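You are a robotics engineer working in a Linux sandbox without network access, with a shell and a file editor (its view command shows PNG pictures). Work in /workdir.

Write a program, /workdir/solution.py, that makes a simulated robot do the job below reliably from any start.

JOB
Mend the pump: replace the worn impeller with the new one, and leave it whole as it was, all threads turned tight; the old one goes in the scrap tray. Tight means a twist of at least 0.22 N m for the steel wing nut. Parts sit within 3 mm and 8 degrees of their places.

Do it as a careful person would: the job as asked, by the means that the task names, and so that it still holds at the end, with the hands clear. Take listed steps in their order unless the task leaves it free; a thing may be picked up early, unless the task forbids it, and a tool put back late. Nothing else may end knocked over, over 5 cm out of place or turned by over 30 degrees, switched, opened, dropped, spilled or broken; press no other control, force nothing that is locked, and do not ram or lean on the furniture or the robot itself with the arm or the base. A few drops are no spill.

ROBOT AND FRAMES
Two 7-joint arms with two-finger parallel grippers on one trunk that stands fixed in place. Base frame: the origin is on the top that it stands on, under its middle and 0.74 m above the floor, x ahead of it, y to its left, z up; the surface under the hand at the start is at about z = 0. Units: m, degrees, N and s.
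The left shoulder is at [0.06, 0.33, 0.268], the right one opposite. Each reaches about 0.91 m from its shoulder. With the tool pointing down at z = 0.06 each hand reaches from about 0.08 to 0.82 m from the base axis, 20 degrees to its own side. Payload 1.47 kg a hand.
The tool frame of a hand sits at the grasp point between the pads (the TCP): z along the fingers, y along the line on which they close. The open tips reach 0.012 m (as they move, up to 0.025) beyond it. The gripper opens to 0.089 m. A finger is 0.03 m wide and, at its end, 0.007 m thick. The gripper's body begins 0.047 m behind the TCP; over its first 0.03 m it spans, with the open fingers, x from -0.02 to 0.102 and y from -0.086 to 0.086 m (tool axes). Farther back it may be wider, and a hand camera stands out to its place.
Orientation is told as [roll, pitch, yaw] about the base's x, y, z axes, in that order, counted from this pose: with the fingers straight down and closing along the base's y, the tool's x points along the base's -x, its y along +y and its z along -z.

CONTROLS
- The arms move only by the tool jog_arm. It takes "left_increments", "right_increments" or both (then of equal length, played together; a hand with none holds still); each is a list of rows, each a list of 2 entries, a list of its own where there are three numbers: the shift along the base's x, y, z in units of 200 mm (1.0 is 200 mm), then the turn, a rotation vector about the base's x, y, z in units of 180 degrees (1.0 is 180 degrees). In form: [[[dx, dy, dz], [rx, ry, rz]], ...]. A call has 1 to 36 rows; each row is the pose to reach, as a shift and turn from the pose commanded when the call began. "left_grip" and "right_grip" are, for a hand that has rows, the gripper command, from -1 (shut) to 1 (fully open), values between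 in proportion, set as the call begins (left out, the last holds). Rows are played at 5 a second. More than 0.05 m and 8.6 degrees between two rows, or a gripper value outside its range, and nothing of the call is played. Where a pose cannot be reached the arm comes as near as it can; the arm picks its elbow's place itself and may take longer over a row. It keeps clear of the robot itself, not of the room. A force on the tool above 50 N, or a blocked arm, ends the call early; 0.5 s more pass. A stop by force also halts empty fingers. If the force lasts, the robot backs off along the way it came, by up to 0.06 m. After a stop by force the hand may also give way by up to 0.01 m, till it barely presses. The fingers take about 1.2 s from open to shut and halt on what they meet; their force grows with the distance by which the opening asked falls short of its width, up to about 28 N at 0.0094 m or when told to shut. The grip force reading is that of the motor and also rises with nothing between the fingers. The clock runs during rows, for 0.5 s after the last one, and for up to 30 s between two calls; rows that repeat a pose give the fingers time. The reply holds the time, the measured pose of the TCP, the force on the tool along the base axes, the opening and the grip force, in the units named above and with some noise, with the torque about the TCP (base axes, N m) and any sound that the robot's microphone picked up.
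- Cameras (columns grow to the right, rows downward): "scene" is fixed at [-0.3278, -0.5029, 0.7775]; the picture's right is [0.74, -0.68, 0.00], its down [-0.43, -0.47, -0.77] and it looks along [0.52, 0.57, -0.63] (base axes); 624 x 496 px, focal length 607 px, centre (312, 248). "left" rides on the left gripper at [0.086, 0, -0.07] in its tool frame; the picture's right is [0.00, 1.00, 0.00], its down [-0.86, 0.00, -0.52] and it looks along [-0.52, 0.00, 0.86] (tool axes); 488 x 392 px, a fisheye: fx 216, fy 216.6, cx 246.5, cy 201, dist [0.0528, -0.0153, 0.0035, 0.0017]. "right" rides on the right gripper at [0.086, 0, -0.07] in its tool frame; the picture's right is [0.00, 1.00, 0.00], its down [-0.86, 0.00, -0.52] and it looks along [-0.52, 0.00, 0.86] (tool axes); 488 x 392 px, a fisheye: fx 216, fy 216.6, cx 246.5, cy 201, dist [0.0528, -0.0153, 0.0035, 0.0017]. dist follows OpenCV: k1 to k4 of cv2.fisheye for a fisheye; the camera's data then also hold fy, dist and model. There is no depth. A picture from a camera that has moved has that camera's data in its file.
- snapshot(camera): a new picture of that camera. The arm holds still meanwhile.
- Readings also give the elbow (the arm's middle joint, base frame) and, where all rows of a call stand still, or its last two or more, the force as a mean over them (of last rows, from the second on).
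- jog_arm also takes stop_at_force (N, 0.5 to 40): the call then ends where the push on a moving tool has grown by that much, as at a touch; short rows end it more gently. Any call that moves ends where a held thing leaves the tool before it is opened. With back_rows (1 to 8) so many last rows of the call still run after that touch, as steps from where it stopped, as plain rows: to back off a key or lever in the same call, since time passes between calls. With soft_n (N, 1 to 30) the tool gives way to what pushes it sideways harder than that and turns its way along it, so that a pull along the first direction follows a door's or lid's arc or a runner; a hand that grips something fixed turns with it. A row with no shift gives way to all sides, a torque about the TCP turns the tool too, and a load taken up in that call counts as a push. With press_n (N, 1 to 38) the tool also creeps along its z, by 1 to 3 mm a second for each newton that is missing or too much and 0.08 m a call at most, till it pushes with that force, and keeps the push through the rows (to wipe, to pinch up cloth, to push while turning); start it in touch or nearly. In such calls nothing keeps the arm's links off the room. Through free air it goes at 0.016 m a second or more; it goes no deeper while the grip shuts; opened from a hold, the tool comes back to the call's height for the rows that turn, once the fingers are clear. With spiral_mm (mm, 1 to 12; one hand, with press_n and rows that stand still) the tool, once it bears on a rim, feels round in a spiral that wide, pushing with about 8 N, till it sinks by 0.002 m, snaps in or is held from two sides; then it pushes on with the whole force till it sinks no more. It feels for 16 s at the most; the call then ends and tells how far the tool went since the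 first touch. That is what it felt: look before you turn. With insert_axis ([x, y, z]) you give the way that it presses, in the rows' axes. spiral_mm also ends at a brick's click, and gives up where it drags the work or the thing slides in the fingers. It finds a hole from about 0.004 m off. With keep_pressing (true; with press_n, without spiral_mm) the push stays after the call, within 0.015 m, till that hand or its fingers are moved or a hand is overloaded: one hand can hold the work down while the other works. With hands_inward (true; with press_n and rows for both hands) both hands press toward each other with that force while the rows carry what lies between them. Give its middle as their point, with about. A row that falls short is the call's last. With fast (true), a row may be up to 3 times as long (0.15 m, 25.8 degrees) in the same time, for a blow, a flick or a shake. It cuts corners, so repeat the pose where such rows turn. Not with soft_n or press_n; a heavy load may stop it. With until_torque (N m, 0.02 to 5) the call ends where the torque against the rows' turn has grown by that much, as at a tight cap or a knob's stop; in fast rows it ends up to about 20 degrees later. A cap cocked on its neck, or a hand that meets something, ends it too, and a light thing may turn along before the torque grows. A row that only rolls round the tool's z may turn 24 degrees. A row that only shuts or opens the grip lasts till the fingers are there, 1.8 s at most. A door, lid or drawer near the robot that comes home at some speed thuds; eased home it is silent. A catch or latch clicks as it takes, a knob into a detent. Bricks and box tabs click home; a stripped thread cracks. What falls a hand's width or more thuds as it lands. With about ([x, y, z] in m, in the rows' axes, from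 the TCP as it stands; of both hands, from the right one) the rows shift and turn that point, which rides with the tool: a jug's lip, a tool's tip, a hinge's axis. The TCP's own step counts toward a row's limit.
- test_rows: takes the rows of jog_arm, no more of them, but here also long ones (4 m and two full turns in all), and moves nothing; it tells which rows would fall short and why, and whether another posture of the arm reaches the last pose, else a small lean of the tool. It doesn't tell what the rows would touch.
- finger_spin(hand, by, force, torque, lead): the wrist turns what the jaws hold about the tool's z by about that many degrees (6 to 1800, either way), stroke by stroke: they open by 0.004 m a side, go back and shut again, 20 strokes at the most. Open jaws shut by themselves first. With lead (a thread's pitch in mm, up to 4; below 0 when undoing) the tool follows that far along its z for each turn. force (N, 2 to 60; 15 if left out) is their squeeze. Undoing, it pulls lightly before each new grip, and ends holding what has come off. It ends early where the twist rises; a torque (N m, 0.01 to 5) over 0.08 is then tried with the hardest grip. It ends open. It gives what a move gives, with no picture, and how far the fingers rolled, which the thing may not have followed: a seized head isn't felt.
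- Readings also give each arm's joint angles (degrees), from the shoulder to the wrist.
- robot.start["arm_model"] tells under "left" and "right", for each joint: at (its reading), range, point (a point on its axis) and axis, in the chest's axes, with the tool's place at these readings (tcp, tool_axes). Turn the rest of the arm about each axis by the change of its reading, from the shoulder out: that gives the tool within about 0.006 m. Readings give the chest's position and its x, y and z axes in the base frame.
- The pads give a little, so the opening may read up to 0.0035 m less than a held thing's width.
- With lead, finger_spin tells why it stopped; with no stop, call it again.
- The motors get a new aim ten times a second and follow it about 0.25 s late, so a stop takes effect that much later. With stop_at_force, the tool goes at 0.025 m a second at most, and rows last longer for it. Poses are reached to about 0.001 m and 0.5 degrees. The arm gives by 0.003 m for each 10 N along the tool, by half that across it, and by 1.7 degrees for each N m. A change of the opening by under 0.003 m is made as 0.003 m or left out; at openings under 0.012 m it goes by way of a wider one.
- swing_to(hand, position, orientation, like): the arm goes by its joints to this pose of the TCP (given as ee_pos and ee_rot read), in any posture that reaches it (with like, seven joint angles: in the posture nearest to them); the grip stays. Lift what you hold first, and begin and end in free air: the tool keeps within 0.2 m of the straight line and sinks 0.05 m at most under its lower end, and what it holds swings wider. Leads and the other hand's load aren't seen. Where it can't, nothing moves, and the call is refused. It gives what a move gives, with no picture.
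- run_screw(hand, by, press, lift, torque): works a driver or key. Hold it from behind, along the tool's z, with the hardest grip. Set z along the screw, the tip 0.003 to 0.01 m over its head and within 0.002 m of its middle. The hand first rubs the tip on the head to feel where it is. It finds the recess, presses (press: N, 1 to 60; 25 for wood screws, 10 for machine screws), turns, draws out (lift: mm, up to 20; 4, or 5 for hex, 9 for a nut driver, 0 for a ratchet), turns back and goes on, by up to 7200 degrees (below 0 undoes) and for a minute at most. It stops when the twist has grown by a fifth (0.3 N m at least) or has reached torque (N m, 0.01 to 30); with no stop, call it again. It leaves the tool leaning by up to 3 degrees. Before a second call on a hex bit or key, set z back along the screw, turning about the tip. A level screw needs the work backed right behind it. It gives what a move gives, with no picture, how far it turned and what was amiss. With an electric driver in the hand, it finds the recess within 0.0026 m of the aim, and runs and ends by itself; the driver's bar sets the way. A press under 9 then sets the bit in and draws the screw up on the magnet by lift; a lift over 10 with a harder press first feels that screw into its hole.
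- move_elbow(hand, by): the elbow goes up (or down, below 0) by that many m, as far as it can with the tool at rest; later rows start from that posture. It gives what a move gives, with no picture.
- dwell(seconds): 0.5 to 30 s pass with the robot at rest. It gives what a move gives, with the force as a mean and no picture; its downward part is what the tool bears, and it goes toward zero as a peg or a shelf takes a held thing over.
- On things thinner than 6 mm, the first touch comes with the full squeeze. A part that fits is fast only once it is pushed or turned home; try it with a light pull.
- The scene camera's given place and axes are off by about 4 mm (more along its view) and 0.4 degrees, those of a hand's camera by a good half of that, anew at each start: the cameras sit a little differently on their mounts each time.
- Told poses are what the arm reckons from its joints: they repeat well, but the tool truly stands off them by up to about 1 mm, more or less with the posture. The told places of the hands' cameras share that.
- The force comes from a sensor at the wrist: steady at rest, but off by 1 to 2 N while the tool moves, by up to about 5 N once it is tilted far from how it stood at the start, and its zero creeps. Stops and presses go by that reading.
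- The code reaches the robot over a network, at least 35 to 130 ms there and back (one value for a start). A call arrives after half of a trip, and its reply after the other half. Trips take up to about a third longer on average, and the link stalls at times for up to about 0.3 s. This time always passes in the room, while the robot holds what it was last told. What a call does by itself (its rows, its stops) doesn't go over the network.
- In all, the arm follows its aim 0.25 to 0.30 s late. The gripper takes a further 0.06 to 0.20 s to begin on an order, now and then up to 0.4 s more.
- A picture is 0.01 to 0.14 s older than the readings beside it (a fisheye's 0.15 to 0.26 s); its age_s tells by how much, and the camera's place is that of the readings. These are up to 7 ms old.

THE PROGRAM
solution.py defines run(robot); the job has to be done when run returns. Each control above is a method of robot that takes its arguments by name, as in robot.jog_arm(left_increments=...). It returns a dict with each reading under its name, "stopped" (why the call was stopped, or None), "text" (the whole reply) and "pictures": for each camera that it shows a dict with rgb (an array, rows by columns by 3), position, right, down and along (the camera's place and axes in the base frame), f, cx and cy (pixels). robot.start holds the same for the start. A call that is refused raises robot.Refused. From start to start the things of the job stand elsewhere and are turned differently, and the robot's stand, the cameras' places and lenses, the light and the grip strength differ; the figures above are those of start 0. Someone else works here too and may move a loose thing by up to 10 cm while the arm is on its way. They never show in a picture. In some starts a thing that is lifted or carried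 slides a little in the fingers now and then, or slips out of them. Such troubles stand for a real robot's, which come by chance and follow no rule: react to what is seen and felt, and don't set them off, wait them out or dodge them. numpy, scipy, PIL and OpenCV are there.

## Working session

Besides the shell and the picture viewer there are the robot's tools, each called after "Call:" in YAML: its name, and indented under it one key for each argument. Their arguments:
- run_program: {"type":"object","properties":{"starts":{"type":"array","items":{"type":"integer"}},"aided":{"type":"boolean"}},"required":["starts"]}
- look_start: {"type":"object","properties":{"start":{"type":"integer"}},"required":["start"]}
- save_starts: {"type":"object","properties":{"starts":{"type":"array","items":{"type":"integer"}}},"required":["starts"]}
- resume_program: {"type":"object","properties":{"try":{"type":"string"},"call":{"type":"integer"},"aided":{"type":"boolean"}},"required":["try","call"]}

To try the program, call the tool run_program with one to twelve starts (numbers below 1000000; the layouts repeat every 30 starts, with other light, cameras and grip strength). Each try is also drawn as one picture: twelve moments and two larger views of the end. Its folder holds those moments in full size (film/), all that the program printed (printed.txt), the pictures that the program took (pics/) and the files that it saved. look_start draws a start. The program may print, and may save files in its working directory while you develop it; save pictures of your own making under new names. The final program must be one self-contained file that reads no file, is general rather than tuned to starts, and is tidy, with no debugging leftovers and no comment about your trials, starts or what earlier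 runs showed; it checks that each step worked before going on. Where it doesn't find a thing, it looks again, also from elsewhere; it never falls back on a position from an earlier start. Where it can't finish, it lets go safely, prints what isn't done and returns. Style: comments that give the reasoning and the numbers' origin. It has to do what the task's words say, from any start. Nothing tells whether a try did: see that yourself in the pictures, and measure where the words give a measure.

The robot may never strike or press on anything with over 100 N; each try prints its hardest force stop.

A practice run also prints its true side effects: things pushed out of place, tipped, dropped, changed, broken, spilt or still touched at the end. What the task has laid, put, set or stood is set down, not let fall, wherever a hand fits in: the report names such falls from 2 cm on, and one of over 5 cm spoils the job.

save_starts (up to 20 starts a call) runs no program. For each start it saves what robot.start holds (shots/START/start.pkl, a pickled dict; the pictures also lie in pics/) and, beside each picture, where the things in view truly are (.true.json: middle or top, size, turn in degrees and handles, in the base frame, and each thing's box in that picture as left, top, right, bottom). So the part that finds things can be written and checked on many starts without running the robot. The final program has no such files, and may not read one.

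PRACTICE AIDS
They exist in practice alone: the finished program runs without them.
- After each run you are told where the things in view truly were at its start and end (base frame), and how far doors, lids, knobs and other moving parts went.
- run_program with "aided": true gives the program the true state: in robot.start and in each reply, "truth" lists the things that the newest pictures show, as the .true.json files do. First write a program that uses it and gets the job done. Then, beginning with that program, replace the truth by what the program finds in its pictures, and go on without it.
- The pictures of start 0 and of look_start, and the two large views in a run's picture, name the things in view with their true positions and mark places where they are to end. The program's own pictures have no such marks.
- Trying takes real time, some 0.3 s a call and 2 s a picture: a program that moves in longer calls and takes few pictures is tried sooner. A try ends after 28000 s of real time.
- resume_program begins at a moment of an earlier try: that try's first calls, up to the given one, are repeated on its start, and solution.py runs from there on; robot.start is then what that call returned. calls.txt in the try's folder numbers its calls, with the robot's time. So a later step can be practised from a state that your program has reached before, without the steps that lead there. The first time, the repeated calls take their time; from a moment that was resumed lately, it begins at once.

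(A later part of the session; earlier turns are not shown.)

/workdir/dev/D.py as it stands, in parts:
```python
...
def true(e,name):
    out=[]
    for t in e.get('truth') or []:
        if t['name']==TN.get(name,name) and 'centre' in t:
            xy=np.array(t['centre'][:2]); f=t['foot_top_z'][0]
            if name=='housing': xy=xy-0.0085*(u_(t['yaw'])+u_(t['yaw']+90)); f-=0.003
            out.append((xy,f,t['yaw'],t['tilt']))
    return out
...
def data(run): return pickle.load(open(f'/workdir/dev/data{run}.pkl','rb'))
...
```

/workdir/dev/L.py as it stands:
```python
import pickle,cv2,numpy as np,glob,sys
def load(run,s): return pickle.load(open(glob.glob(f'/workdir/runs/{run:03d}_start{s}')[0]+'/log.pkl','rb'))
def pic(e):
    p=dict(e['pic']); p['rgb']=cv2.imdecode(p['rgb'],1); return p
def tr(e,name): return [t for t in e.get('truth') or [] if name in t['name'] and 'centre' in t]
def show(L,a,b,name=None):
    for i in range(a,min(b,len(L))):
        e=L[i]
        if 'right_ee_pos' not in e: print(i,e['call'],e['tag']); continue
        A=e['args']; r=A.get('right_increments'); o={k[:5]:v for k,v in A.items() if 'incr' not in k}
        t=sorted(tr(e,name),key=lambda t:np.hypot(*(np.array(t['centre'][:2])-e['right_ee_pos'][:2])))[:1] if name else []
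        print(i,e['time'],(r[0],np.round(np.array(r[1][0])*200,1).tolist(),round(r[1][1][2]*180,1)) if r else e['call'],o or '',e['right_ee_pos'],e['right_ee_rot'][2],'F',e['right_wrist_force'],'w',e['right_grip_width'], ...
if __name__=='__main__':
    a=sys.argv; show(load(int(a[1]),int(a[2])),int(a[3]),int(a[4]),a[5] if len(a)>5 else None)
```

```bash
cd /workdir && cat dev/v0.py dev/v1.py dev/view.py; ls runs | tail -30; ls shots | head -50; ls shots/0; nproc; free -g
```

```text
import numpy as np, cv2, pickle, glob
from scipy.spatial.transform import Rotation
from scipy.optimize import least_squares
class View:
    def __init__(self, pic, mount=np.zeros(6)):
        self.pic = pic
        self.rgb = pic['rgb'].astype(np.float32)
        self.aim(mount)
    def frame(self,mount):
        axes = np.array([self.pic[k] for k in ('right', 'down', 'along')], float)
        return np.array(self.pic['position']) + mount[:3] @ axes, Rotation.from_rotvec(mount[3:]).as_matrix() @ axes
    def aim(self, mount):
        self.eye,self.axes=self.frame(mount)
    def pixels(self, points):
        q = (points - self.eye) @ self.axes.T
        r = np.hypot(q[..., 0], q[..., 1]) + 1e-12
        t = np.arctan2(r, q[..., 2]); k = self.pic['dist']; t2=t*t
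        s = t * (1 + t2 * (k[0] + t2 * (k[1] + t2 * (k[2] + t2 * k[3])))) / r
        return (self.pic['cx'] + self.pic['f'] * s * q[..., 0]).astype(np.float32), (self.pic['cy'] + self.pic['fy'] * s * q[..., 1]).astype(np.float32)
    def colours(self, points):
        u,v=self.pixels(points)
        return cv2.remap(self.rgb,u,v,cv2.INTER_CUBIC,borderValue=(np.nan,)*3)
    def plane(self,c,half,z,res):
        a=np.arange(half,-half-1e-9,-res)
        X,Y=np.meshgrid(c[0]+a,c[1]+a,indexing='ij')
        return self.colours(np.stack([X,Y,np.full_like(X,z)],-1))
    def rim(self,c,z,r,width,n=120,gamma=1.0):
        a=np.arange(n)*2*np.pi/n
        px=np.linalg.norm(self.eye-[*c[:2],z])/self.pic['f']
        step=px/3
        s=np.arange(-width-2*px,width+2*px,step)
        prof=0
        for da in (-0.3,0,0.3):
            b=a+da*2*np.pi/n
            P=np.stack([c[0]+np.outer(np.cos(b),r+s),c[1]+np.outer(np.sin(b),r+s),np.full((n,len(s)),z)],-1)
            prof=prof+np.nan_to_num(self.colours(P))/3
        prof=255*(np.clip(prof,0,255)/255)**gamma
        from scipy.ndimage import gaussian_filter1d
        g=np.linalg.norm(gaussian_filter1d(prof,2.0,axis=1,order=1),axis=2)*3
        i=6+np.argmax(g[:,6:-6],1); k=np.arange(n)
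        l,m,h=g[k,i-1],g[k,i],g[k,i+1]
        ok=(m>=l)&(m>=h)
        d=s[i]+step*0.5*(l-h)/np.minimum(l-2*m+h,-1e-6)
        P=np.stack([c[0]+np.cos(a)*(r+d),c[1]+np.sin(a)*(r+d),np.full(n,z)],-1)
        return P[ok],m[ok]
def snap(f): return pickle.load(open(f,'rb'))
def calib(views,c,z,r,gamma=1.0,free=True,verbose=False):
    x=np.r_[c,np.zeros(7)]
    for width in (0.007,0.003,0.0015):
        rays=[]
        for v in views:
            v.aim(x[2:8]); P,m=v.rim(x[:2],z,r,width,gamma=gamma)
            rays.append(((P-v.eye)@v.axes.T,np.minimum(m/10,1)))
        def res(x):
            out=[]
            for v,(q,w) in zip(views,rays):
                e,A=v.frame(x[2:8]); d=q@A
                p=e+d*((z-e[2])/d[:,2])[:,None]
                out.append(w*(np.hypot(*(p[:,:2]-x[:2]).T)-r-x[8])/0.0002)
            return np.r_[np.concatenate(out),x[2:5]/0.002,x[5:8]/0.002,x[8]/(0.0001 if free else 1e-6)]
        s=least_squares(res,x,loss='cauchy',x_scale=0.001); x=s.x
    for v in views: v.aim(x[2:8])
    return x,np.median(np.abs(s.fun))*0.2
def fitc(v,c,z,r,gamma=1.0,freez=False,widths=(0.004,0.0015)):
    x=np.r_[c[:2],r]
    for width in widths:
        P,m=v.rim(x[:2],z,x[2],width,gamma=gamma); w=np.minimum(m/10,1)
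        x=least_squares(lambda x:w*(np.hypot(*(P[:,:2]-x[:2]).T)-(x[2] if freez else r))/0.0002,x,loss='cauchy',x_scale=0.001).x
    return x
import numpy as np, cv2, pickle, glob
from scipy.spatial.transform import Rotation
from scipy.optimize import least_squares
from scipy.ndimage import gaussian_filter1d
from v0 import View, snap
def unit(a): return np.stack([np.cos(a),np.sin(a)],-1)
class Rays:
    """edge strength across the rims of a model"""
    def __init__(s,view,c,rims,solids,width,zoff=0):
        P=[];N=[];s.which=[]
        px=np.linalg.norm(view.eye-[*c[:2],rims[0][0]+zoff])/view.pic['f']
        for i,rim in enumerate(rims):
            z,r=rim[:2]; o=np.array(rim[2:] or (0,0))
            n=int(np.clip(2*np.pi*r/px/2,12,140)); d=unit(np.arange(n)*2*np.pi/n)
            p=np.c_[c[:2]+o+r*d,np.full(n,z+zoff)]
            ok=np.ones(n,bool)
            for z0,z1,R in solids:
                if z1>z+1e-6:
                    for h in np.linspace(max(z0,z+0.0005),z1,5):
                        q=p+(view.eye-p)*(h-z)/(view.eye[2]-z-zoff)
                        ok&=np.hypot(*(q[:,:2]-c[:2]).T)>R-1e-5
            P.append(p[ok]);N.append(d[ok]); s.which+= [i]*ok.sum()
        s.P=np.vstack(P); s.N=np.vstack(N); s.step=px/3; s.px=px; s.which=np.array(s.which)
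        k=int(width/s.step)+6; s.mid=k; t=np.arange(-k,k+1)*s.step
        N3=np.c_[s.N,0*s.N[:,0]]; T3=np.c_[-s.N[:,1],s.N[:,0],0*s.N[:,0]]
        prof=sum(view.colours(s.P[:,None]+t[:,None]*N3[:,None]+a*px*T3[:,None]) for a in(-0.7,0,0.7))/3
        g=np.nan_to_num(np.linalg.norm(gaussian_filter1d(prof,2.0,axis=1,order=1),axis=2)*3)
        s.g=g
        peak=np.zeros(g.shape,bool); peak[:,1:-1]=(g[:,1:-1]>g[:,:-2])&(g[:,1:-1]>=g[:,2:])
        s.peak=peak
        s.vote=gaussian_filter1d(peak*g*g/(g*g+EDGE**2),1.5,axis=1)*3.76
    def best(s,width,dr=(0,)):
        a=np.arange(-width,width+1e-9,s.step*1.5); D=np.stack(np.meshgrid(a,a,dr),-1).reshape(-1,3)
        D=D[np.hypot(D[:,0],D[:,1])<=width]
        i=np.clip(np.rint((D[:,:2]@s.N.T+D[:,2:])/s.step).astype(int)+s.mid,0,2*s.mid)
        sc=s.vote[np.arange(len(s.P)),i].mean(1)
        return D[sc.argmax()],sc.max()
    def edges(s,d,reach=1.2):
        want=(s.N@d[:2]+d[2])/s.step+s.mid
        j=np.arange(s.g.shape[1]); w=s.peak*s.g*(np.abs(j-want[:,None])<=reach*3)
        i=np.clip(w.argmax(1),1,2*s.mid-1); k=np.arange(len(i)); l,m,h=s.g[k,i-1],s.g[k,i],s.g[k,i+1]
        off=(i-s.mid+0.5*(l-h)/np.minimum(l-2*m+h,-1e-6))*s.step
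        wt=(w.max(1)>0)*m*m/(m*m+EDGE**2)
        return np.where(wt>0,off,0),wt
EDGE=5.0
def fit(view,c,rims,solids,width=0.005,zoff=0,drs=(0,),prior=0.0003):
    c=np.array(c[:2],float); dr=0
    for w in (width,0.001):
        R=Rays(view,c,rims,solids,w+max(drs)+0.001,zoff)
        d,sc=R.best(w,drs)
        c=c+d[:2]
    c=c-d[:2]
    for _ in range(4):
        off,wt=R.edges(d); A=np.c_[R.N,np.ones(len(off))]
        wt=wt/(1+((A@d-off)/(0.5*R.px))**2)
        H=A.T@(A*wt[:,None])+np.diag([1e-3,1e-3,(R.px/prior)**2])
        d=np.linalg.solve(H,A.T@(wt*off))
    pts=R.P+np.c_[R.N*off[:,None],0*off]
    return c+d[:2],d[2],sc,pts,wt,R
STR=[(0.167,0.073)],[]
def calib(views,c,z=0.167,r=0.073):
    x=np.r_[c,np.zeros(7)]
    for width,drs in ((0.010,np.arange(-0.003,0.0031,0.0005)),(0.002,(-0.0005,0,0.0005))):
        rays=[]
        for v in views:
            v.aim(x[2:8]); p,dr,sc,P,w,_=fit(v,x[:2],[(z,r)],[],width,drs=drs,prior=0.003)
            rays.append(((P-v.eye)@v.axes.T,np.sqrt(w)))
        def res(x):
            out=[]
            for v,(q,w) in zip(views,rays):
                e,A=v.frame(x[2:8]); d=q@A
                p=e+d*((z-e[2])/d[:,2])[:,None]
                out.append(w*(np.hypot(*(p[:,:2]-x[:2]).T)-r-x[8])/0.0007)
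            return np.r_[np.concatenate(out),x[2:5]/0.0025,x[5:8]/0.003,x[8]/0.0001]
        s=least_squares(res,x,x_scale=0.001); x=s.x
    for v in views: v.aim(x[2:8])
    return x,np.sqrt(np.mean(s.fun**2))*0.7
import sys,cv2,numpy as np,glob,pickle
# usage: view.py out cols scale files...
def load(f):
    if f.endswith('.pkl'):
        im=pickle.load(open(f,'rb'))['pic']['rgb'][:,:,::-1]
    else: im=cv2.imread(f)
    if im.shape[:2]==(392,488): im=im[::-1,::-1]
    return np.ascontiguousarray(im)
out,cols,sc=sys.argv[1],int(sys.argv[2]),float(sys.argv[3])
fs=sys.argv[4:]; crop=None
if ',' in fs[0]: crop=[int(v) for v in fs[0].split(',')]; fs=fs[1:]
ims=[load(f) for f in fs]
if crop: ims=[i[crop[1]:crop[3],crop[0]:crop[2]] for i in ims]
ims=[cv2.resize(i,None,fx=sc,fy=sc,interpolation=cv2.INTER_AREA if sc<1 else cv2.INTER_CUBIC) for i in ims]
h=max(i.shape[0] for i in ims); w=max(i.shape[1] for i in ims)
rows=(len(ims)+cols-1)//cols
M=np.zeros((rows*h,cols*w,3),np.uint8)
for k,i in enumerate(ims):
    M[k//cols*h:k//cols*h+i.shape[0],k%cols*w:k%cols*w+i.shape[1]]=i
    cv2.putText(M,fs[k].split('/')[-1][-32:],(k%cols*w+2,k//cols*h+12),0,0.4,(0,255,255),1)
cv2.imwrite('/workdir/pics/'+out+'.png',M)
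013_start0
014_start0
015_start0
015_start1
016_start0
017_start0
018_start0
018_start1
018_start10
018_start11
018_start2
018_start3
018_start4
018_start5
018_start6
018_start7
018_start8
018_start9
019_start11
019_start12
019_start13
019_start14
019_start16
019_start19
019_start20
019_start22
019_start26
019_start28
019_start7
019_start9
0
1
10
11
12
13
14
15
16
17
18
19
2
20
21
22
23
24
25
26
27
28
29
3
30
31
32
33
34
35
36
37
38
39
4
5
6
7
8
9
pics
start.pkl
2
               total        used        free      shared  buff/cache   available
Mem:               3           0           3           0           0           3
Swap:              0           0           0
```

View /workdir/start0/pics/000_scene.png

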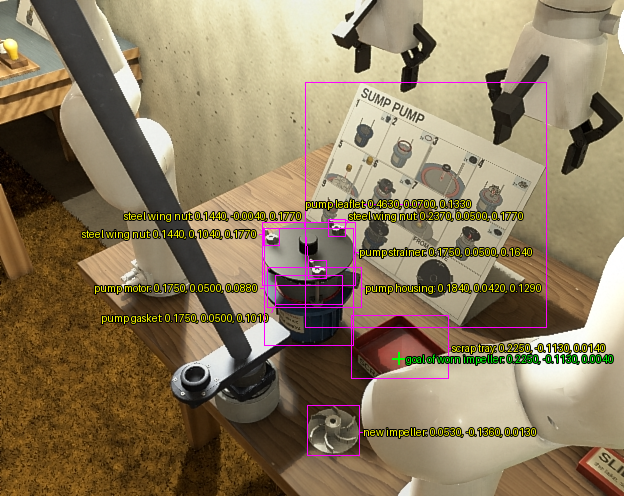

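```bash
cd /workdir && cat dev/lay.py; python3 dev/lay.py; cat dev/t5.py dev/t10.py dev/t7.py
```

```text
import json,glob,numpy as np,pickle
def things(s):
    T={}
    for f in glob.glob(f'shots/{s}/pics/*.true.json'):
        for t in json.load(open(f))['things']:
            if 'centre' in t and 'nut' not in t['name']: T[t['name']]=t
    return T
if __name__=='__main__':
    names=set()
    for s in range(30):
        T=things(s); names|=set(T)
        g=lambda n:(' '.join('%.3f'%v for v in T[n]['centre'][:2])+' %4d'%T[n].get('yaw',0)) if n in T else '-'
        st=pickle.load(open(f'shots/{s}/start.pkl','rb'))
        print(s,'P',g('pump motor'),'| I',g('new impeller'),'| T',g('scrap tray'),'| L',g('pump leaflet'),'|',[(n,g(n)) for n in T if n.split()[0] not in('pump','new','scrap','wear')],st['chest position'][:2])
    print(names)
    m=st['arm_model']['right']; print(m)
0 P 0.175 0.050  -90 | I 0.053 -0.136   57 | T 0.225 -0.113  -96 | L 0.463 0.070  -92 | [] [-0.0001, -0.0001]
1 P 0.175 0.050  -90 | I 0.112 -0.126   46 | T 0.245 -0.156  -94 | L 0.415 0.165  -98 | [] [-0.0001, -0.0001]
2 P 0.175 0.050  -90 | I 0.032 -0.159   25 | T 0.287 -0.186  -81 | L 0.464 0.207 -101 | [] [0.0, -0.0]
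3 P 0.175 0.050  -90 | I 0.098 -0.216 -166 | T 0.245 -0.168  -96 | L 0.479 0.068 -104 | [('slide box', '0.280 -0.460  -94')] [-0.0, -0.0002]
4 P 0.175 0.050  -90 | I 0.086 -0.149   93 | T 0.324 -0.181  -98 | L 0.516 0.079  -91 | [] [-0.0, 0.0002]
5 P 0.175 0.050  -90 | I 0.090 -0.130  -16 | T 0.296 -0.148  104 | L 0.424 0.188 -104 | [] [-0.0001, -0.0]
6 P - | I 0.075 -0.113  -45 | T 0.363 -0.147  -78 | L 0.426 0.208  -97 | [] [0.0001, -0.0001]
7 P 0.175 0.050  -90 | I 0.140 -0.128  -86 | T 0.344 -0.168  -53 | L 0.429 0.170  -83 | [] [-0.0, -0.0002]
8 P 0.175 0.050  -90 | I 0.025 -0.128   94 | T 0.201 -0.137 -101 | L 0.445 0.149  -75 | [] [0.0001, -0.0001]
9 P 0.175 0.000  -90 | I 0.035 -0.194   74 | T - | L 0.431 0.140  -73 | [('slide box', '0.280 -0.510  -94'), ('mailer leaflet', '0.534 -0.760  -90')] [-0.0002, 0.0001]
10 P - | I 0.076 -0.209  -55 | T - | L 0.430 0.201  -82 | [] [-0.0, 0.0001]
11 P 0.175 0.050  -90 | I 0.102 -0.185  -35 | T 0.274 -0.180 -124 | L 0.514 -0.003  -95 | [] [0.0003, 0.0001]
12 P 0.175 0.050  -90 | I 0.062 -0.186 -139 | T 0.216 -0.182  -81 | L 0.476 -0.014  -89 | [] [-0.0, 0.0]
13 P 0.175 0.050  -90 | I 0.010 -0.220   24 | T 0.179 -0.189  -91 | L 0.401 0.137  -82 | [] [-0.0, 0.0]
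14 P 0.175 0.100  -90 | I 0.050 -0.149   -1 | T 0.183 -0.075 -108 | L 0.470 0.088  -76 | [] [-0.0, -0.0]
15 P 0.175 0.050  -90 | I 0.108 -0.153  -16 | T 0.276 -0.145 -125 | L 0.451 0.199  -95 | [] [0.0, 0.0001]
16 P - | I 0.126 -0.126  -13 | T - | L 0.473 0.063  -91 | [] [-0.0001, 0.0001]
17 P 0.175 0.050  -90 | I 0.136 -0.203   20 | T 0.298 -0.190  -66 | L 0.446 0.214  -89 | [('slide box', '0.280 -0.460  -94')] [-0.0001, 0.0]
18 P 0.175 0.050  -90 | I 0.032 -0.115   62 | T - | L 0.446 0.073  -91 | [] [-0.0, -0.0001]
19 P - | I 0.053 -0.215   27 | T 0.251 -0.164  117 | L 0.502 0.128  -83 | [] [-0.0001, 0.0001]
20 P - | I 0.025 -0.197  113 | T - | L 0.413 0.203 -101 | [('slide box', '0.280 -0.460  -94')] [0.0, 0.0003]
21 P 0.175 0.000  -90 | I 0.050 -0.157   57 | T - | L 0.476 0.015  -81 | [] [-0.0, -0.0]
22 P 0.175 0.000  -90 | I 0.045 -0.156  -76 | T 0.277 -0.252  -94 | L 0.427 0.071  -74 | [('slide box', '0.280 -0.510  -94'), ('mailer leaflet', '0.534 -0.760  -90'), ('green mailer left lid wing', '0.274 -0.664    0')] [-0.0002, -0.0001]
23 P 0.175 0.050  -90 | I 0.070 -0.192 -102 | T 0.275 -0.130  -66 | L 0.501 0.241  -87 | [] [0.0, 0.0]
24 P 0.175 0.000  -90 | I 0.072 -0.151  155 | T - | L 0.450 0.027  -86 | [('slide box', '0.280 -0.510  -94')] [-0.0001, 0.0]
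25 P 0.175 0.050  -90 | I 0.042 -0.161   28 | T 0.301 -0.138 -114 | L 0.509 0.060  -94 | [] [-0.0, -0.0001]
26 P 0.175 0.050  -90 | I 0.028 -0.190  -13 | T 0.218 -0.175  176 | L 0.479 0.019  -99 | [('slide box', '0.280 -0.460  -94')] [0.0, -0.0]
27 P 0.175 0.050  -90 | I 0.034 -0.195 -133 | T - | L 0.470 0.107  -83 | [] [-0.0002, 0.0001]
28 P 0.175 0.050  -90 | I 0.024 -0.136 -161 | T 0.301 -0.199  -57 | L 0.386 0.220  -90 | [] [0.0, 0.0002]
29 P - | I 0.093 -0.123   58 | T - | L 0.437 0.217  -97 | [] [0.0002, 0.0]
{'pump gasket', 'pump motor', 'new impeller', 'slide box', 'pump housing', 'pump strainer', 'mailer leaflet', 'green mailer left lid wing', 'pump leaflet', 'scrap tray'}
{'at': [70.5, -22.42, -27.92, 97.46, -10.61, 102.36, -137.9], 'range': [[-175.0, 175.0], [-116.0, 118.0], [-175.0, 175.0], [-3.0, 181.0], [-175.0, 175.0], [-95.0, 178.0], [-175.0, 175.0]], 'point': [[0.06, -0.33, 0.0], [0.06, -0.33, 0.0], [0.0227, -0.4353, 0.2709], [0.0602, -0.4031, 0.2886], [0.3057, -0.2002, 0.4363], [0.3057, -0.2002, 0.4363], [0.3622, -0.1493, 0.3393]], 'axis': [[0.0, 0.0, 1.0], [-0.9427, 0.3338, 0.0], [-0.1273, -0.3595, 0.9244], [-0.6885, 0.7029, 0.1786], [0.7245, 0.6552, 0.2141], [-0.6705, 0.7419, -0.0014], [0.0009, -0.001, -1.0]], 'slides': [False, False, False, False, False, False, False], 'tcp': [0.3623, -0.1495, 0.1895], 'tool_axes': [[-1.0, -0.0002, -0.0009], [-0.0002, 1.0, -0.001], [0.0009, -0.001, -1.0]]}
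import sys,glob,pickle; sys.path[:0]=['.','dev']
from solution import *
import ov
M=pickle.load(open('dev/mounts.pkl','rb'))
ims=[]
class R: start=None
for s in (0,1,2,3,4,5,6,7,8,10,11):
    V=[View(pickle.load(open(f,'rb'))['pic'],M[s]) for f in sorted(glob.glob(f'runs/018_start{s}/snap_*'))]; V=[V[i] for i in (0,1,2,3,5,7)]
    seen=pickle.load(open(f'runs/018_start{s}/seen.pkl','rb'))
    J=Job(R); J.pump=np.array([0.175,0.05]); c=lambda n:np.array(seen[n]['centre'][:2])
    J.table=Table(V,J.pump,[(c('scrap tray'),0.1),(c('new impeller'),0.055)])
    J.plan_spots(J.nuts+J.covers)
    im=np.zeros(GRID.shape[:2]+(3,),np.uint8)+200; im[J.table.bare==0]=(90,90,90); im[J.table.tall==0]=(150,0,0)
    k=1.8; im=cv2.resize(im,None,fx=k,fy=k,interpolation=0)
    px=lambda p:tuple(((p-GRID[0,0])/CELL*k).astype(int)[::-1].tolist())
    for p in J.nuts+J.covers:
        cv2.circle(im,px(p.spot),int(p.radius/CELL*k),(0,0,255),1); cv2.line(im,px(p.spot),px(p.spot-0.1*unit(p.hand_yaw)),(0,150,0),1)
    ims.append(np.ascontiguousarray(im[::-1,::-1]))
ov.sheet(ims,4)
from D import *
import ov
D=data(19); ims=[]
def avg(name,tag,half,z,dy=0,size=400,sym=1):
    acc=[]
    for s,S in D.items():
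        for e in S:
            if e['tag']!=tag+' '+name or not true(e,name): continue
            t=min(true(e,name),key=lambda t:np.hypot(*(t[0]-e['read']['right_ee_pos'][:2])))
            if np.hypot(*(t[0]-e['read']['right_ee_pos'][:2]))>0.04: continue
            v=V0(pic(e),e['mount']); c=t[0]
            rim={'wing nut':[(0.012,0.0075)],'housing':[(0.055,0.025),(0.055,0.02),(0.039,0.053)],'strainer':[(0.028,0.073)]}.get(name,[(0.026,0.011)])
            c=v1.fit(v,c,rim,[],0.002,t[1])[0]
            a=np.linspace(half,-half,size); X,Y=np.meshgrid(a,a,indexing='ij')
            for k in range(sym):
                y=t[2]+dy+k*360/sym
                P=c+X[...,None]*u_(y)+Y[...,None]*u_(y+90)
                im=v.colours(np.dstack([P,0*X+t[1]+z])); acc.append(im/np.nanmean(im))
    im=np.nanmean(acc,0); im=np.clip((im-im.min())/(im.max()-im.min())*255,0,255).astype(np.uint8).copy()
    st=0.005 if half<0.03 else 0.01 if half<0.06 else 0.02
    for g in np.arange(-20,21)*st:
        k=int(round((half-g)/(2*half)*(size-1)))
        if 0<=k<size: im[k,::6]=(0,255,0); im[::6,k]=(0,255,0)
    cv2.putText(im,f'{name} z{z} n{len(acc)} grid{st}',(3,14),0,0.45,(255,0,0),1); ims.append(im)
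for z in (0.012,0.016,0.0195): avg('wing nut','loose',0.025,z,sym=2)
avg('strainer','loose',0.1,0.028,90)
avg('new impeller','loose',0.05,0.0135);avg('new impeller','loose',0.05,0.026);avg('new impeller','loose',0.05,0.002);avg('worn impeller','onpump',0.05,0.0135)
for z in (0.009,0.02,0.039,0.055): avg('housing','loose',0.1,z,90)
ov.sheet(ims,4)
import sys; sys.path.insert(0,'dev')
from L import *
run=int(sys.argv[1])
HOLD={'nut':0.0285,'strainer':0.057,'ring':0.028,'housing':0.062,'cap':0.0275,'impeller':0.04}
for d in sorted(glob.glob(f'runs/{run:03d}_start*')):
    s=int(d.split('start')[1]); L=load(run,s); out=[]
    i=0
    while i<len(L):
        e=L[i]
        if e['args'].get('right_grip')==-1 and e['right_grip_width']>0.01:
            j=i+1
            while j<len(L) and 'right_grip' not in L[j]['args']: j+=1
            seg=[x for x in L[i:j] if 'right_ee_pos' in x and x['right_grip_width']>e['right_grip_width']-0.004]
            P=np.array([x['right_ee_pos'] for x in seg])
            if np.ptp(P[:,2])>0.05:
                nm=e['tag'].split()[-1]
                if nm not in HOLD: i=j; continue
                def off(x):
                    T=[t for t in x.get('truth',[]) if t['name'].endswith(nm) and 'centre' in t]
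                    if not T: return None
                    t=min(T,key=lambda t:np.hypot(*(np.array(t['centre'][:2])-x['right_ee_pos'][:2])))
                    c=np.array(t['centre'][:2]); u=lambda a:np.array([np.cos(np.radians(a)),np.sin(np.radians(a))])
                    if nm=='housing': c=c-0.0085*(u(t['yaw'])+u(t['yaw']+90))
                    dd=c-x['right_ee_pos'][:2]; y=x['right_ee_rot'][2]
                    if np.hypot(*dd)>0.02: return None
                    return np.array([dd@u(y)*1e3,dd@u(y+90)*1e3,(x['right_ee_pos'][2]-t['foot_top_z'][0]-HOLD[nm])*1e3,t['tilt']])
                O=[off(x) for x in seg if x['right_ee_pos'][2]>0.09 or x is seg[0]]; O=[o for o in O if o is not None]
                m=np.array(O); k=np.abs(m).argmax(0); m=m[k,range(4)]
                if (np.abs(m)>[2.2,2.2,1.6,1.5]).any(): out.append(f'{i}{nm[:4]}{m.round().astype(int).tolist()}'.replace(' ',''))
            i=j
        else: i+=1
    print(s,*out)
```

```bash
cd /workdir && cat > dev/s1.py <<'E'
from D import *
D=data(19)
ims=[]
for s in (7,9,12):
    S=D[s]
    for e in S[:9][:4]:
        ims.append(pic(e)['rgb'][::-1,::-1])
M=np.vstack([np.hstack(ims[i:i+4]) for i in range(0,len(ims),4)])
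cv2.imwrite('/workdir/pics/a.png',M[:,:,::-1])
print([ (e['tag']) for e in D[9]])
E
python3 dev/s1.py
```

```text
['survey', 'survey', 'survey', 'survey', 'calib', 'calib', 'calib', 'calib', 'calib', 'onpump wing nut', 'loose wing nut', 'onpump wing nut', 'loose wing nut', 'onpump wing nut', 'loose wing nut', 'onpump strainer', 'loose strainer', 'onpump wear ring', 'loose wear ring', 'onpump housing', 'loose housing', 'onpump impeller cap', 'loose impeller cap', 'onpump worn impeller', 'tray', 'loose worn impeller', 'loose new impeller', 'held new impeller', 'heldpump new impeller', 'onpump new impeller', 'loose impeller cap', 'held impeller cap', 'heldpump impeller cap', 'onpump impeller cap', 'loose housing', 'held housing', 'heldpump housing', 'onpump housing', 'loose wear ring', 'held wear ring', 'heldpump wear ring', 'onpump wear ring', 'loose strainer', 'held strainer', 'heldpump strainer', 'onpump strainer', 'loose wing nut', 'held wing nut', 'heldpump wing nut', 'onpump wing nut', 'loose wing nut', 'held wing nut', 'heldpump wing nut', 'onpump wing nut', 'loose wing nut', 'held wing nut', 'heldpump wing nut', 'onpump wing nut', 'onpump strainer', 'onpump strainer', 'onpump strainer', 'onpump strainer']
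```

View /workdir/pics/a.png

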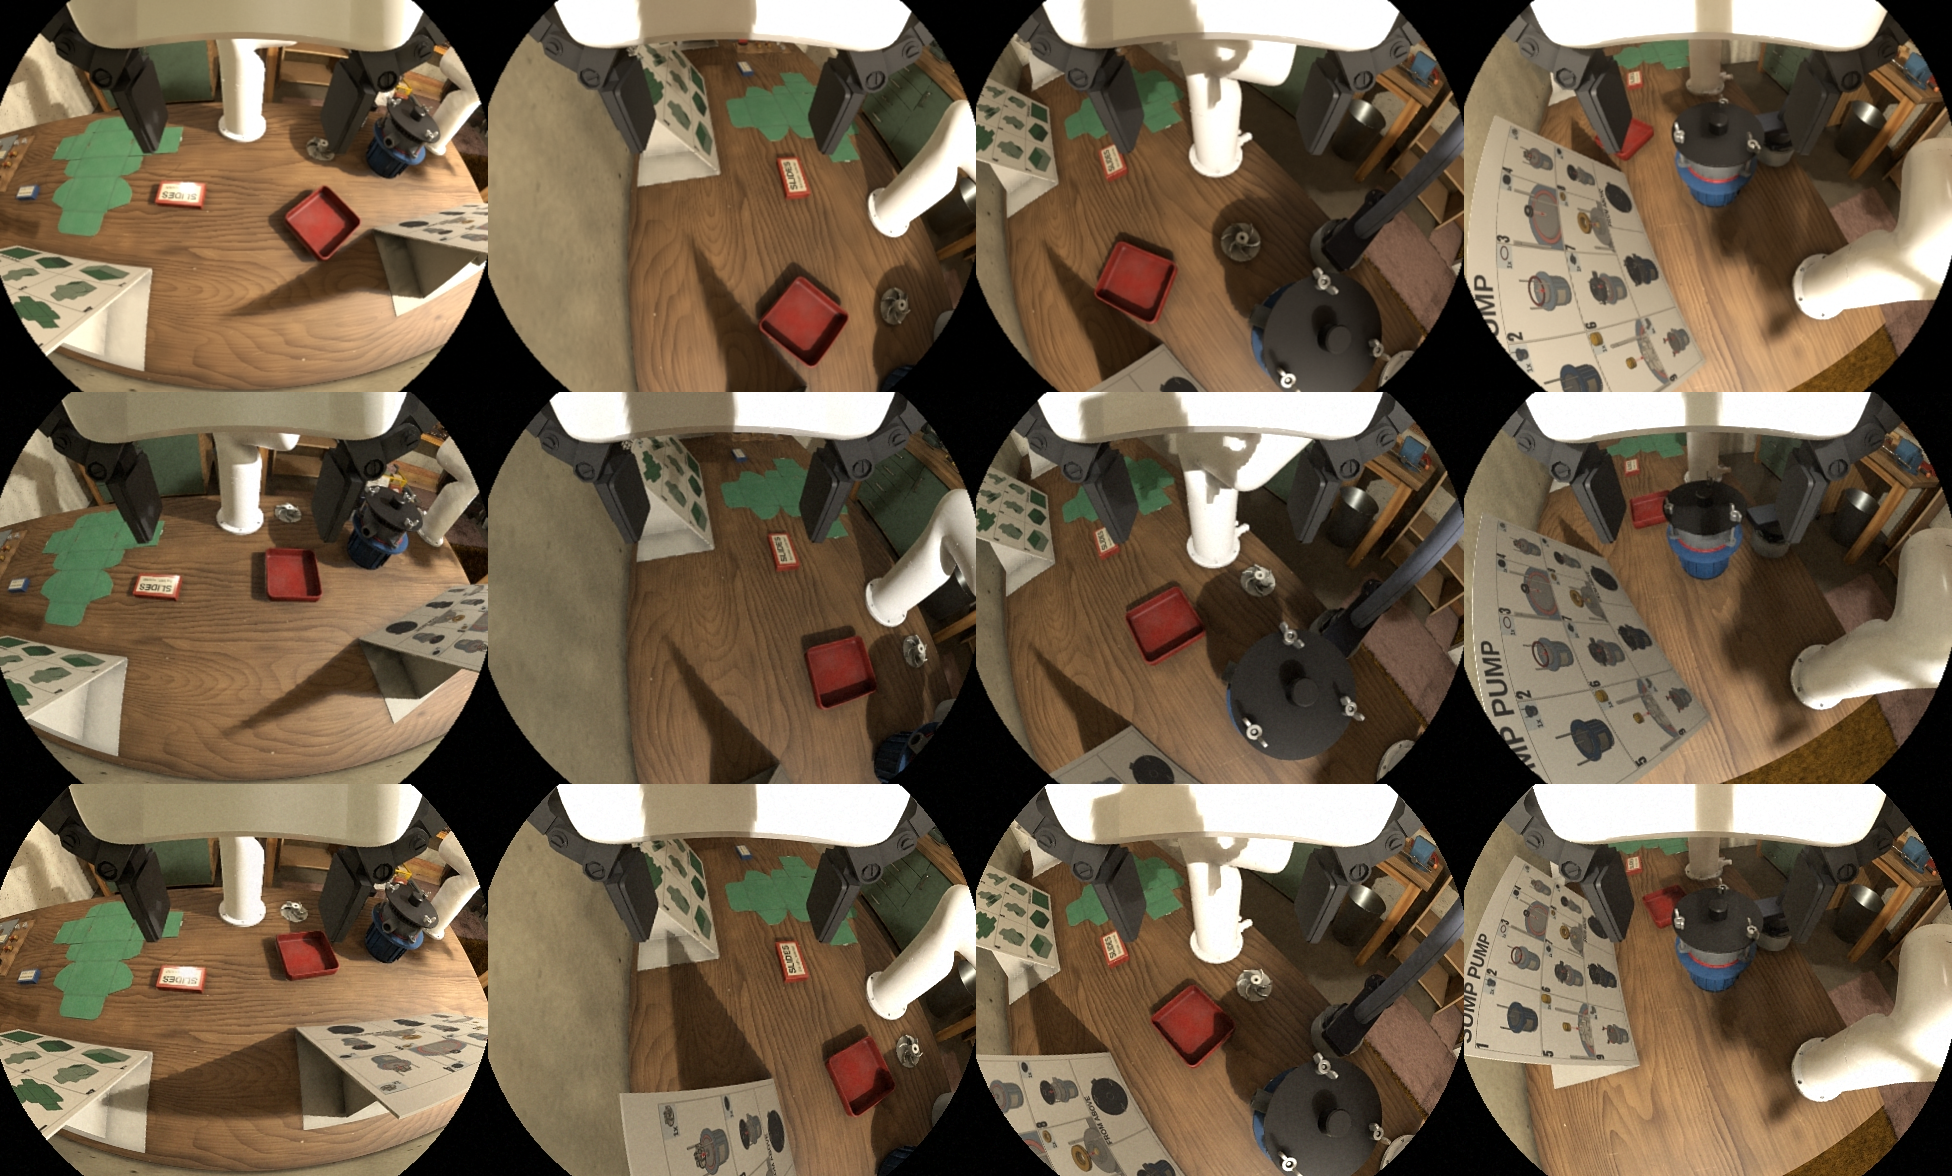

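```bash
cd /workdir && cat > dev/s2.py <<'E'
from D import *
D=data(19)
ims=[]
for s in (7,9,14):
    S=D[s]
    for e in [S[4],S[5],S[6],S[7]]:
        ims.append(pic(e)['rgb'][::-1,::-1])
M=np.vstack([np.hstack(ims[i:i+4]) for i in range(0,len(ims),4)])
cv2.imwrite('/workdir/pics/b.png',M[:,:,::-1])
for s,S in D.items():
    e=S[6]
    print(s,np.round(e['mount']*1000,1),np.round(e['off']*1000,1),[(t[0].tolist(),t[2]) for t in true(e,'wing nut')],true(e,'strainer'))
E
python3 dev/s2.py
```

```text
11 [ 1.2  3.6 -6.5  1.4 -1.2 -0.5] [-0.6  0.5] [([0.237, 0.05], -90.0), ([0.144, 0.104], -90.0), ([0.144, -0.004], -90.0)] [(array([0.175, 0.05 ]), 0.139, -90.0, 0)]
12 [ 2.6  1.4 -2.5  1.4  0.5  0.5] [ 0.  -0.5] [([0.237, 0.05], -90.0), ([0.144, 0.104], -90.0), ([0.144, -0.004], -90.0)] [(array([0.175, 0.05 ]), 0.139, -90.0, 0)]
13 [-1.  -0.9 -2.7 -1.9 -0.3 -0.1] [0.4 0.2] [([0.237, 0.05], -90.0), ([0.144, 0.104], -90.0), ([0.144, -0.004], -90.0)] [(array([0.175, 0.05 ]), 0.139, -90.0, 0)]
14 [ 1.5 -0.8 -0.9  2.6 -4.1 -2.3] [0.1 0.4] [([0.237, 0.1], -90.0), ([0.144, 0.154], -90.0), ([0.144, 0.046], -90.0)] [(array([0.175, 0.1  ]), 0.139, -90.0, 0)]
16 [-0.  -1.3 -7.7  3.8 -0.8 -0.7] [0.1 0.2] [([0.237, 0.05], -90.0), ([0.144, 0.104], -90.0), ([0.144, -0.004], -90.0)] [(array([0.175, 0.05 ]), 0.139, -90.0, 0)]
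19 [ 1.5  0.1 -2.3  3.2 -2.9 -1.7] [-1.1  0.2] [([0.237, 0.05], -90.0), ([0.144, 0.104], -90.0), ([0.144, -0.004], -90.0)] [(array([0.175, 0.05 ]), 0.139, -90.0, 0)]
20 [ 0.3  1.5 -3.6  1.4 -3.4 -1.8] [-0.6 -0.1] [([0.237, 0.05], -90.0), ([0.144, 0.104], -90.0), ([0.144, -0.004], -90.0)] [(array([0.175, 0.05 ]), 0.139, -90.0, 0)]
22 [-1.5  1.9 -1.9  3.4 -0.6 -0.8] [0.4 0.6] [([0.237, 0.0], -90.0), ([0.144, 0.054], -90.0), ([0.144, -0.054], -90.0)] [(array([0.175, 0.   ]), 0.139, -90.0, 0)]
26 [ 2.2  0.4 -3.7  4.5  0.2  0.6] [-0.1 -0.8] [([0.237, 0.05], -90.0), ([0.144, 0.104], -90.0), ([0.144, -0.004], -90.0)] [(array([0.175, 0.05 ]), 0.139, -90.0, 0)]
28 [-4.1 -0.4 -3.6  0.2  2.2  0.4] [0.2 1.3] [([0.237, 0.05], -90.0), ([0.144, 0.104], -90.0), ([0.144, -0.004], -90.0)] [(array([0.175, 0.05 ]), 0.139, -90.0, 0)]
7 [ 2.  -1.   1.7  3.   0.1  0.4] [1.2 0.7] [([0.237, 0.05], -90.0), ([0.144, 0.104], -90.0), ([0.144, -0.004], -90.0)] [(array([0.175, 0.05 ]), 0.139, -90.0, 0)]
9 [-2.5 -1.4 -0.9 -1.   0.3 -0.2] [-1.2 -0.1] [([0.237, 0.0], -90.0), ([0.144, 0.054], -90.0), ([0.144, -0.054], -90.0)] [(array([0.175, 0.   ]), 0.139, -90.0, 0)]
```

View /workdir/pics/b.png

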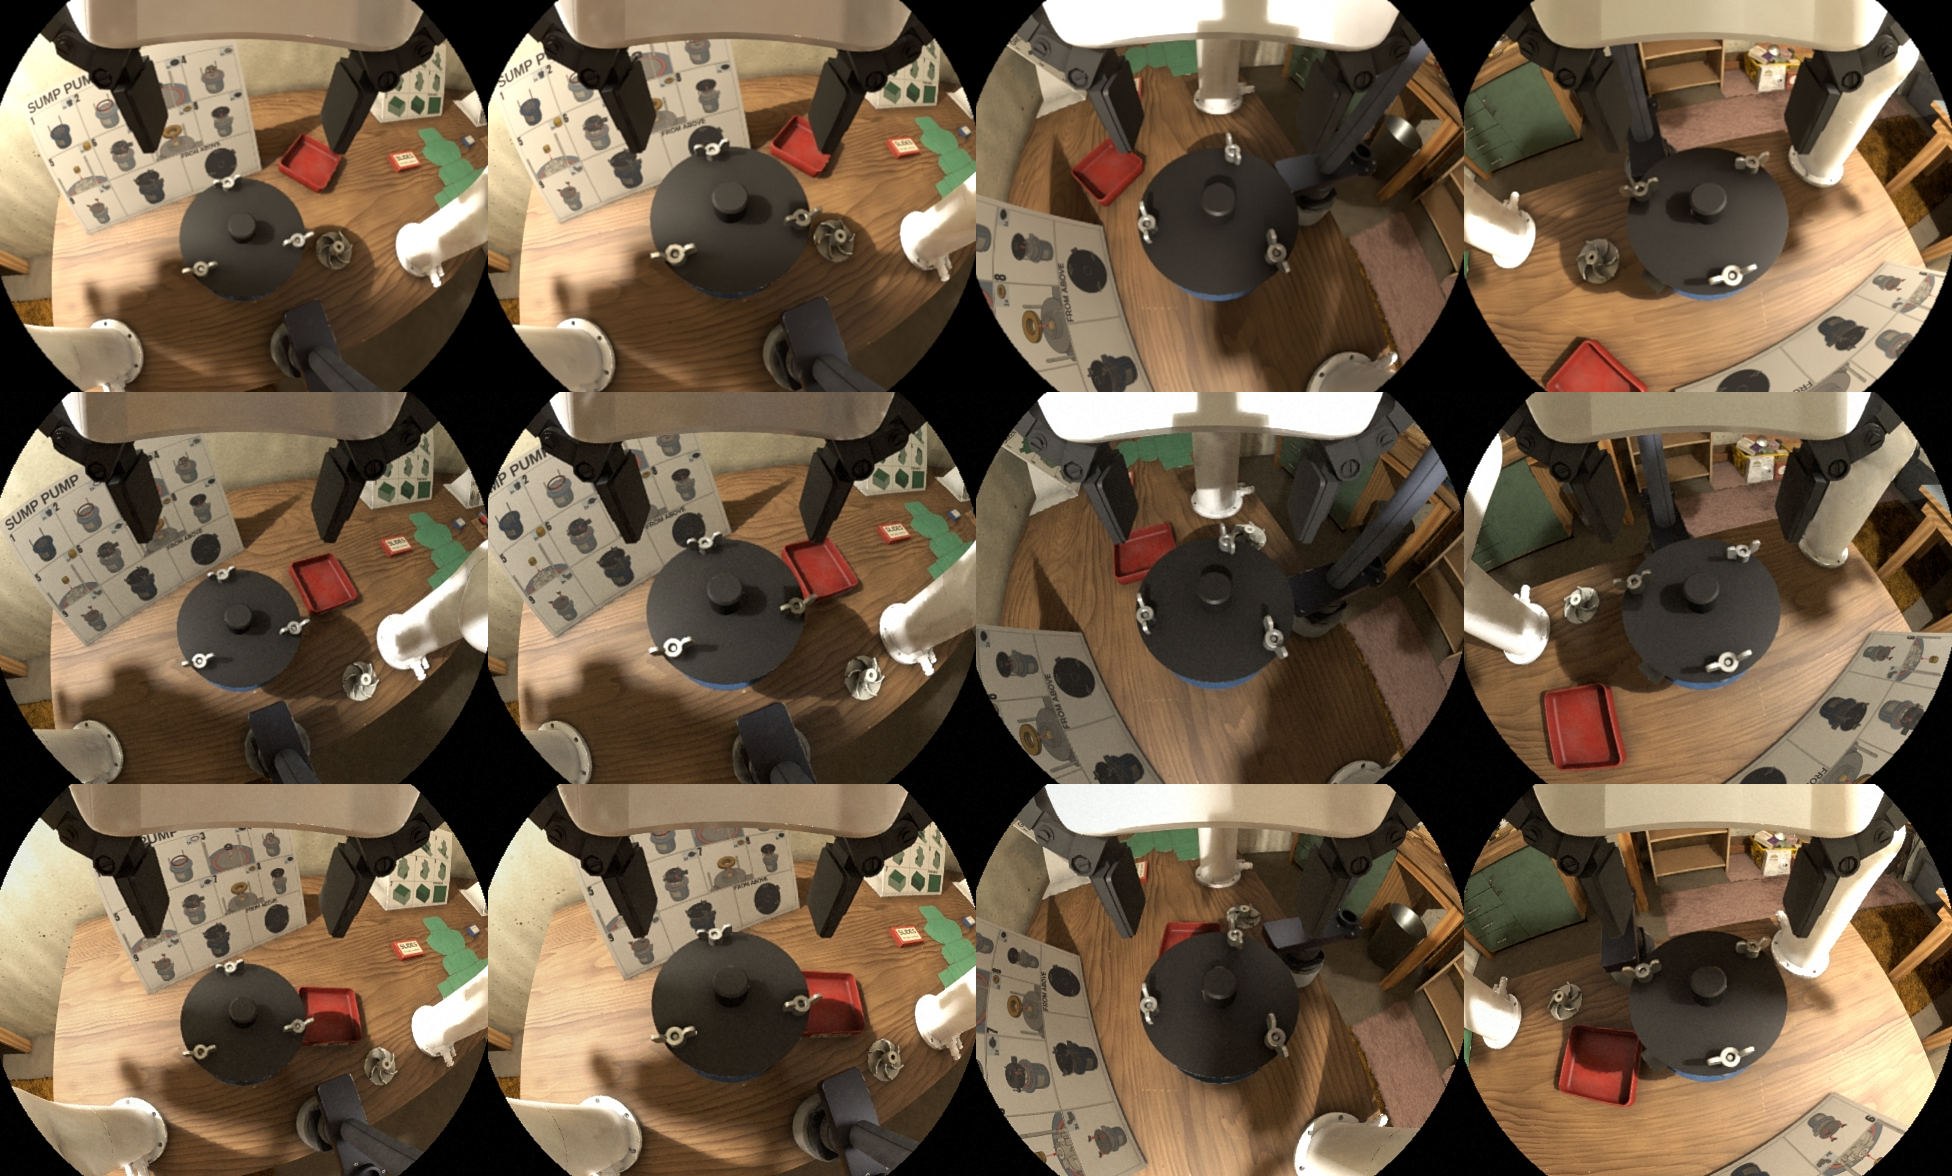

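```bash
cd /workdir && cat > dev/s3.py <<'E'
from D import *
D=data(19)
ims=[]
for s in (9,14,20):
    S=D[s]
    idx=[i for i,e in enumerate(S) if e['tag'] in('onpump strainer','onpump wear ring','onpump housing','onpump impeller cap','heldpump new impeller')]
    sel=[idx[0],idx[1],idx[2],idx[3],idx[4]]
    for i in sel:
        im=pic(S[i])['rgb'][::-1,::-1][90:350,110:370]
        ims.append((255*(cv2.resize(im,None,fx=1.5,fy=1.5,interpolation=cv2.INTER_CUBIC)/255)**0.7).astype(np.uint8))
M=np.vstack([np.hstack(ims[i:i+5]) for i in range(0,len(ims),5)])
cv2.imwrite('/workdir/pics/b.png',M[:,:,::-1])
E
python3 dev/s3.py
```

```text
(no output)
```

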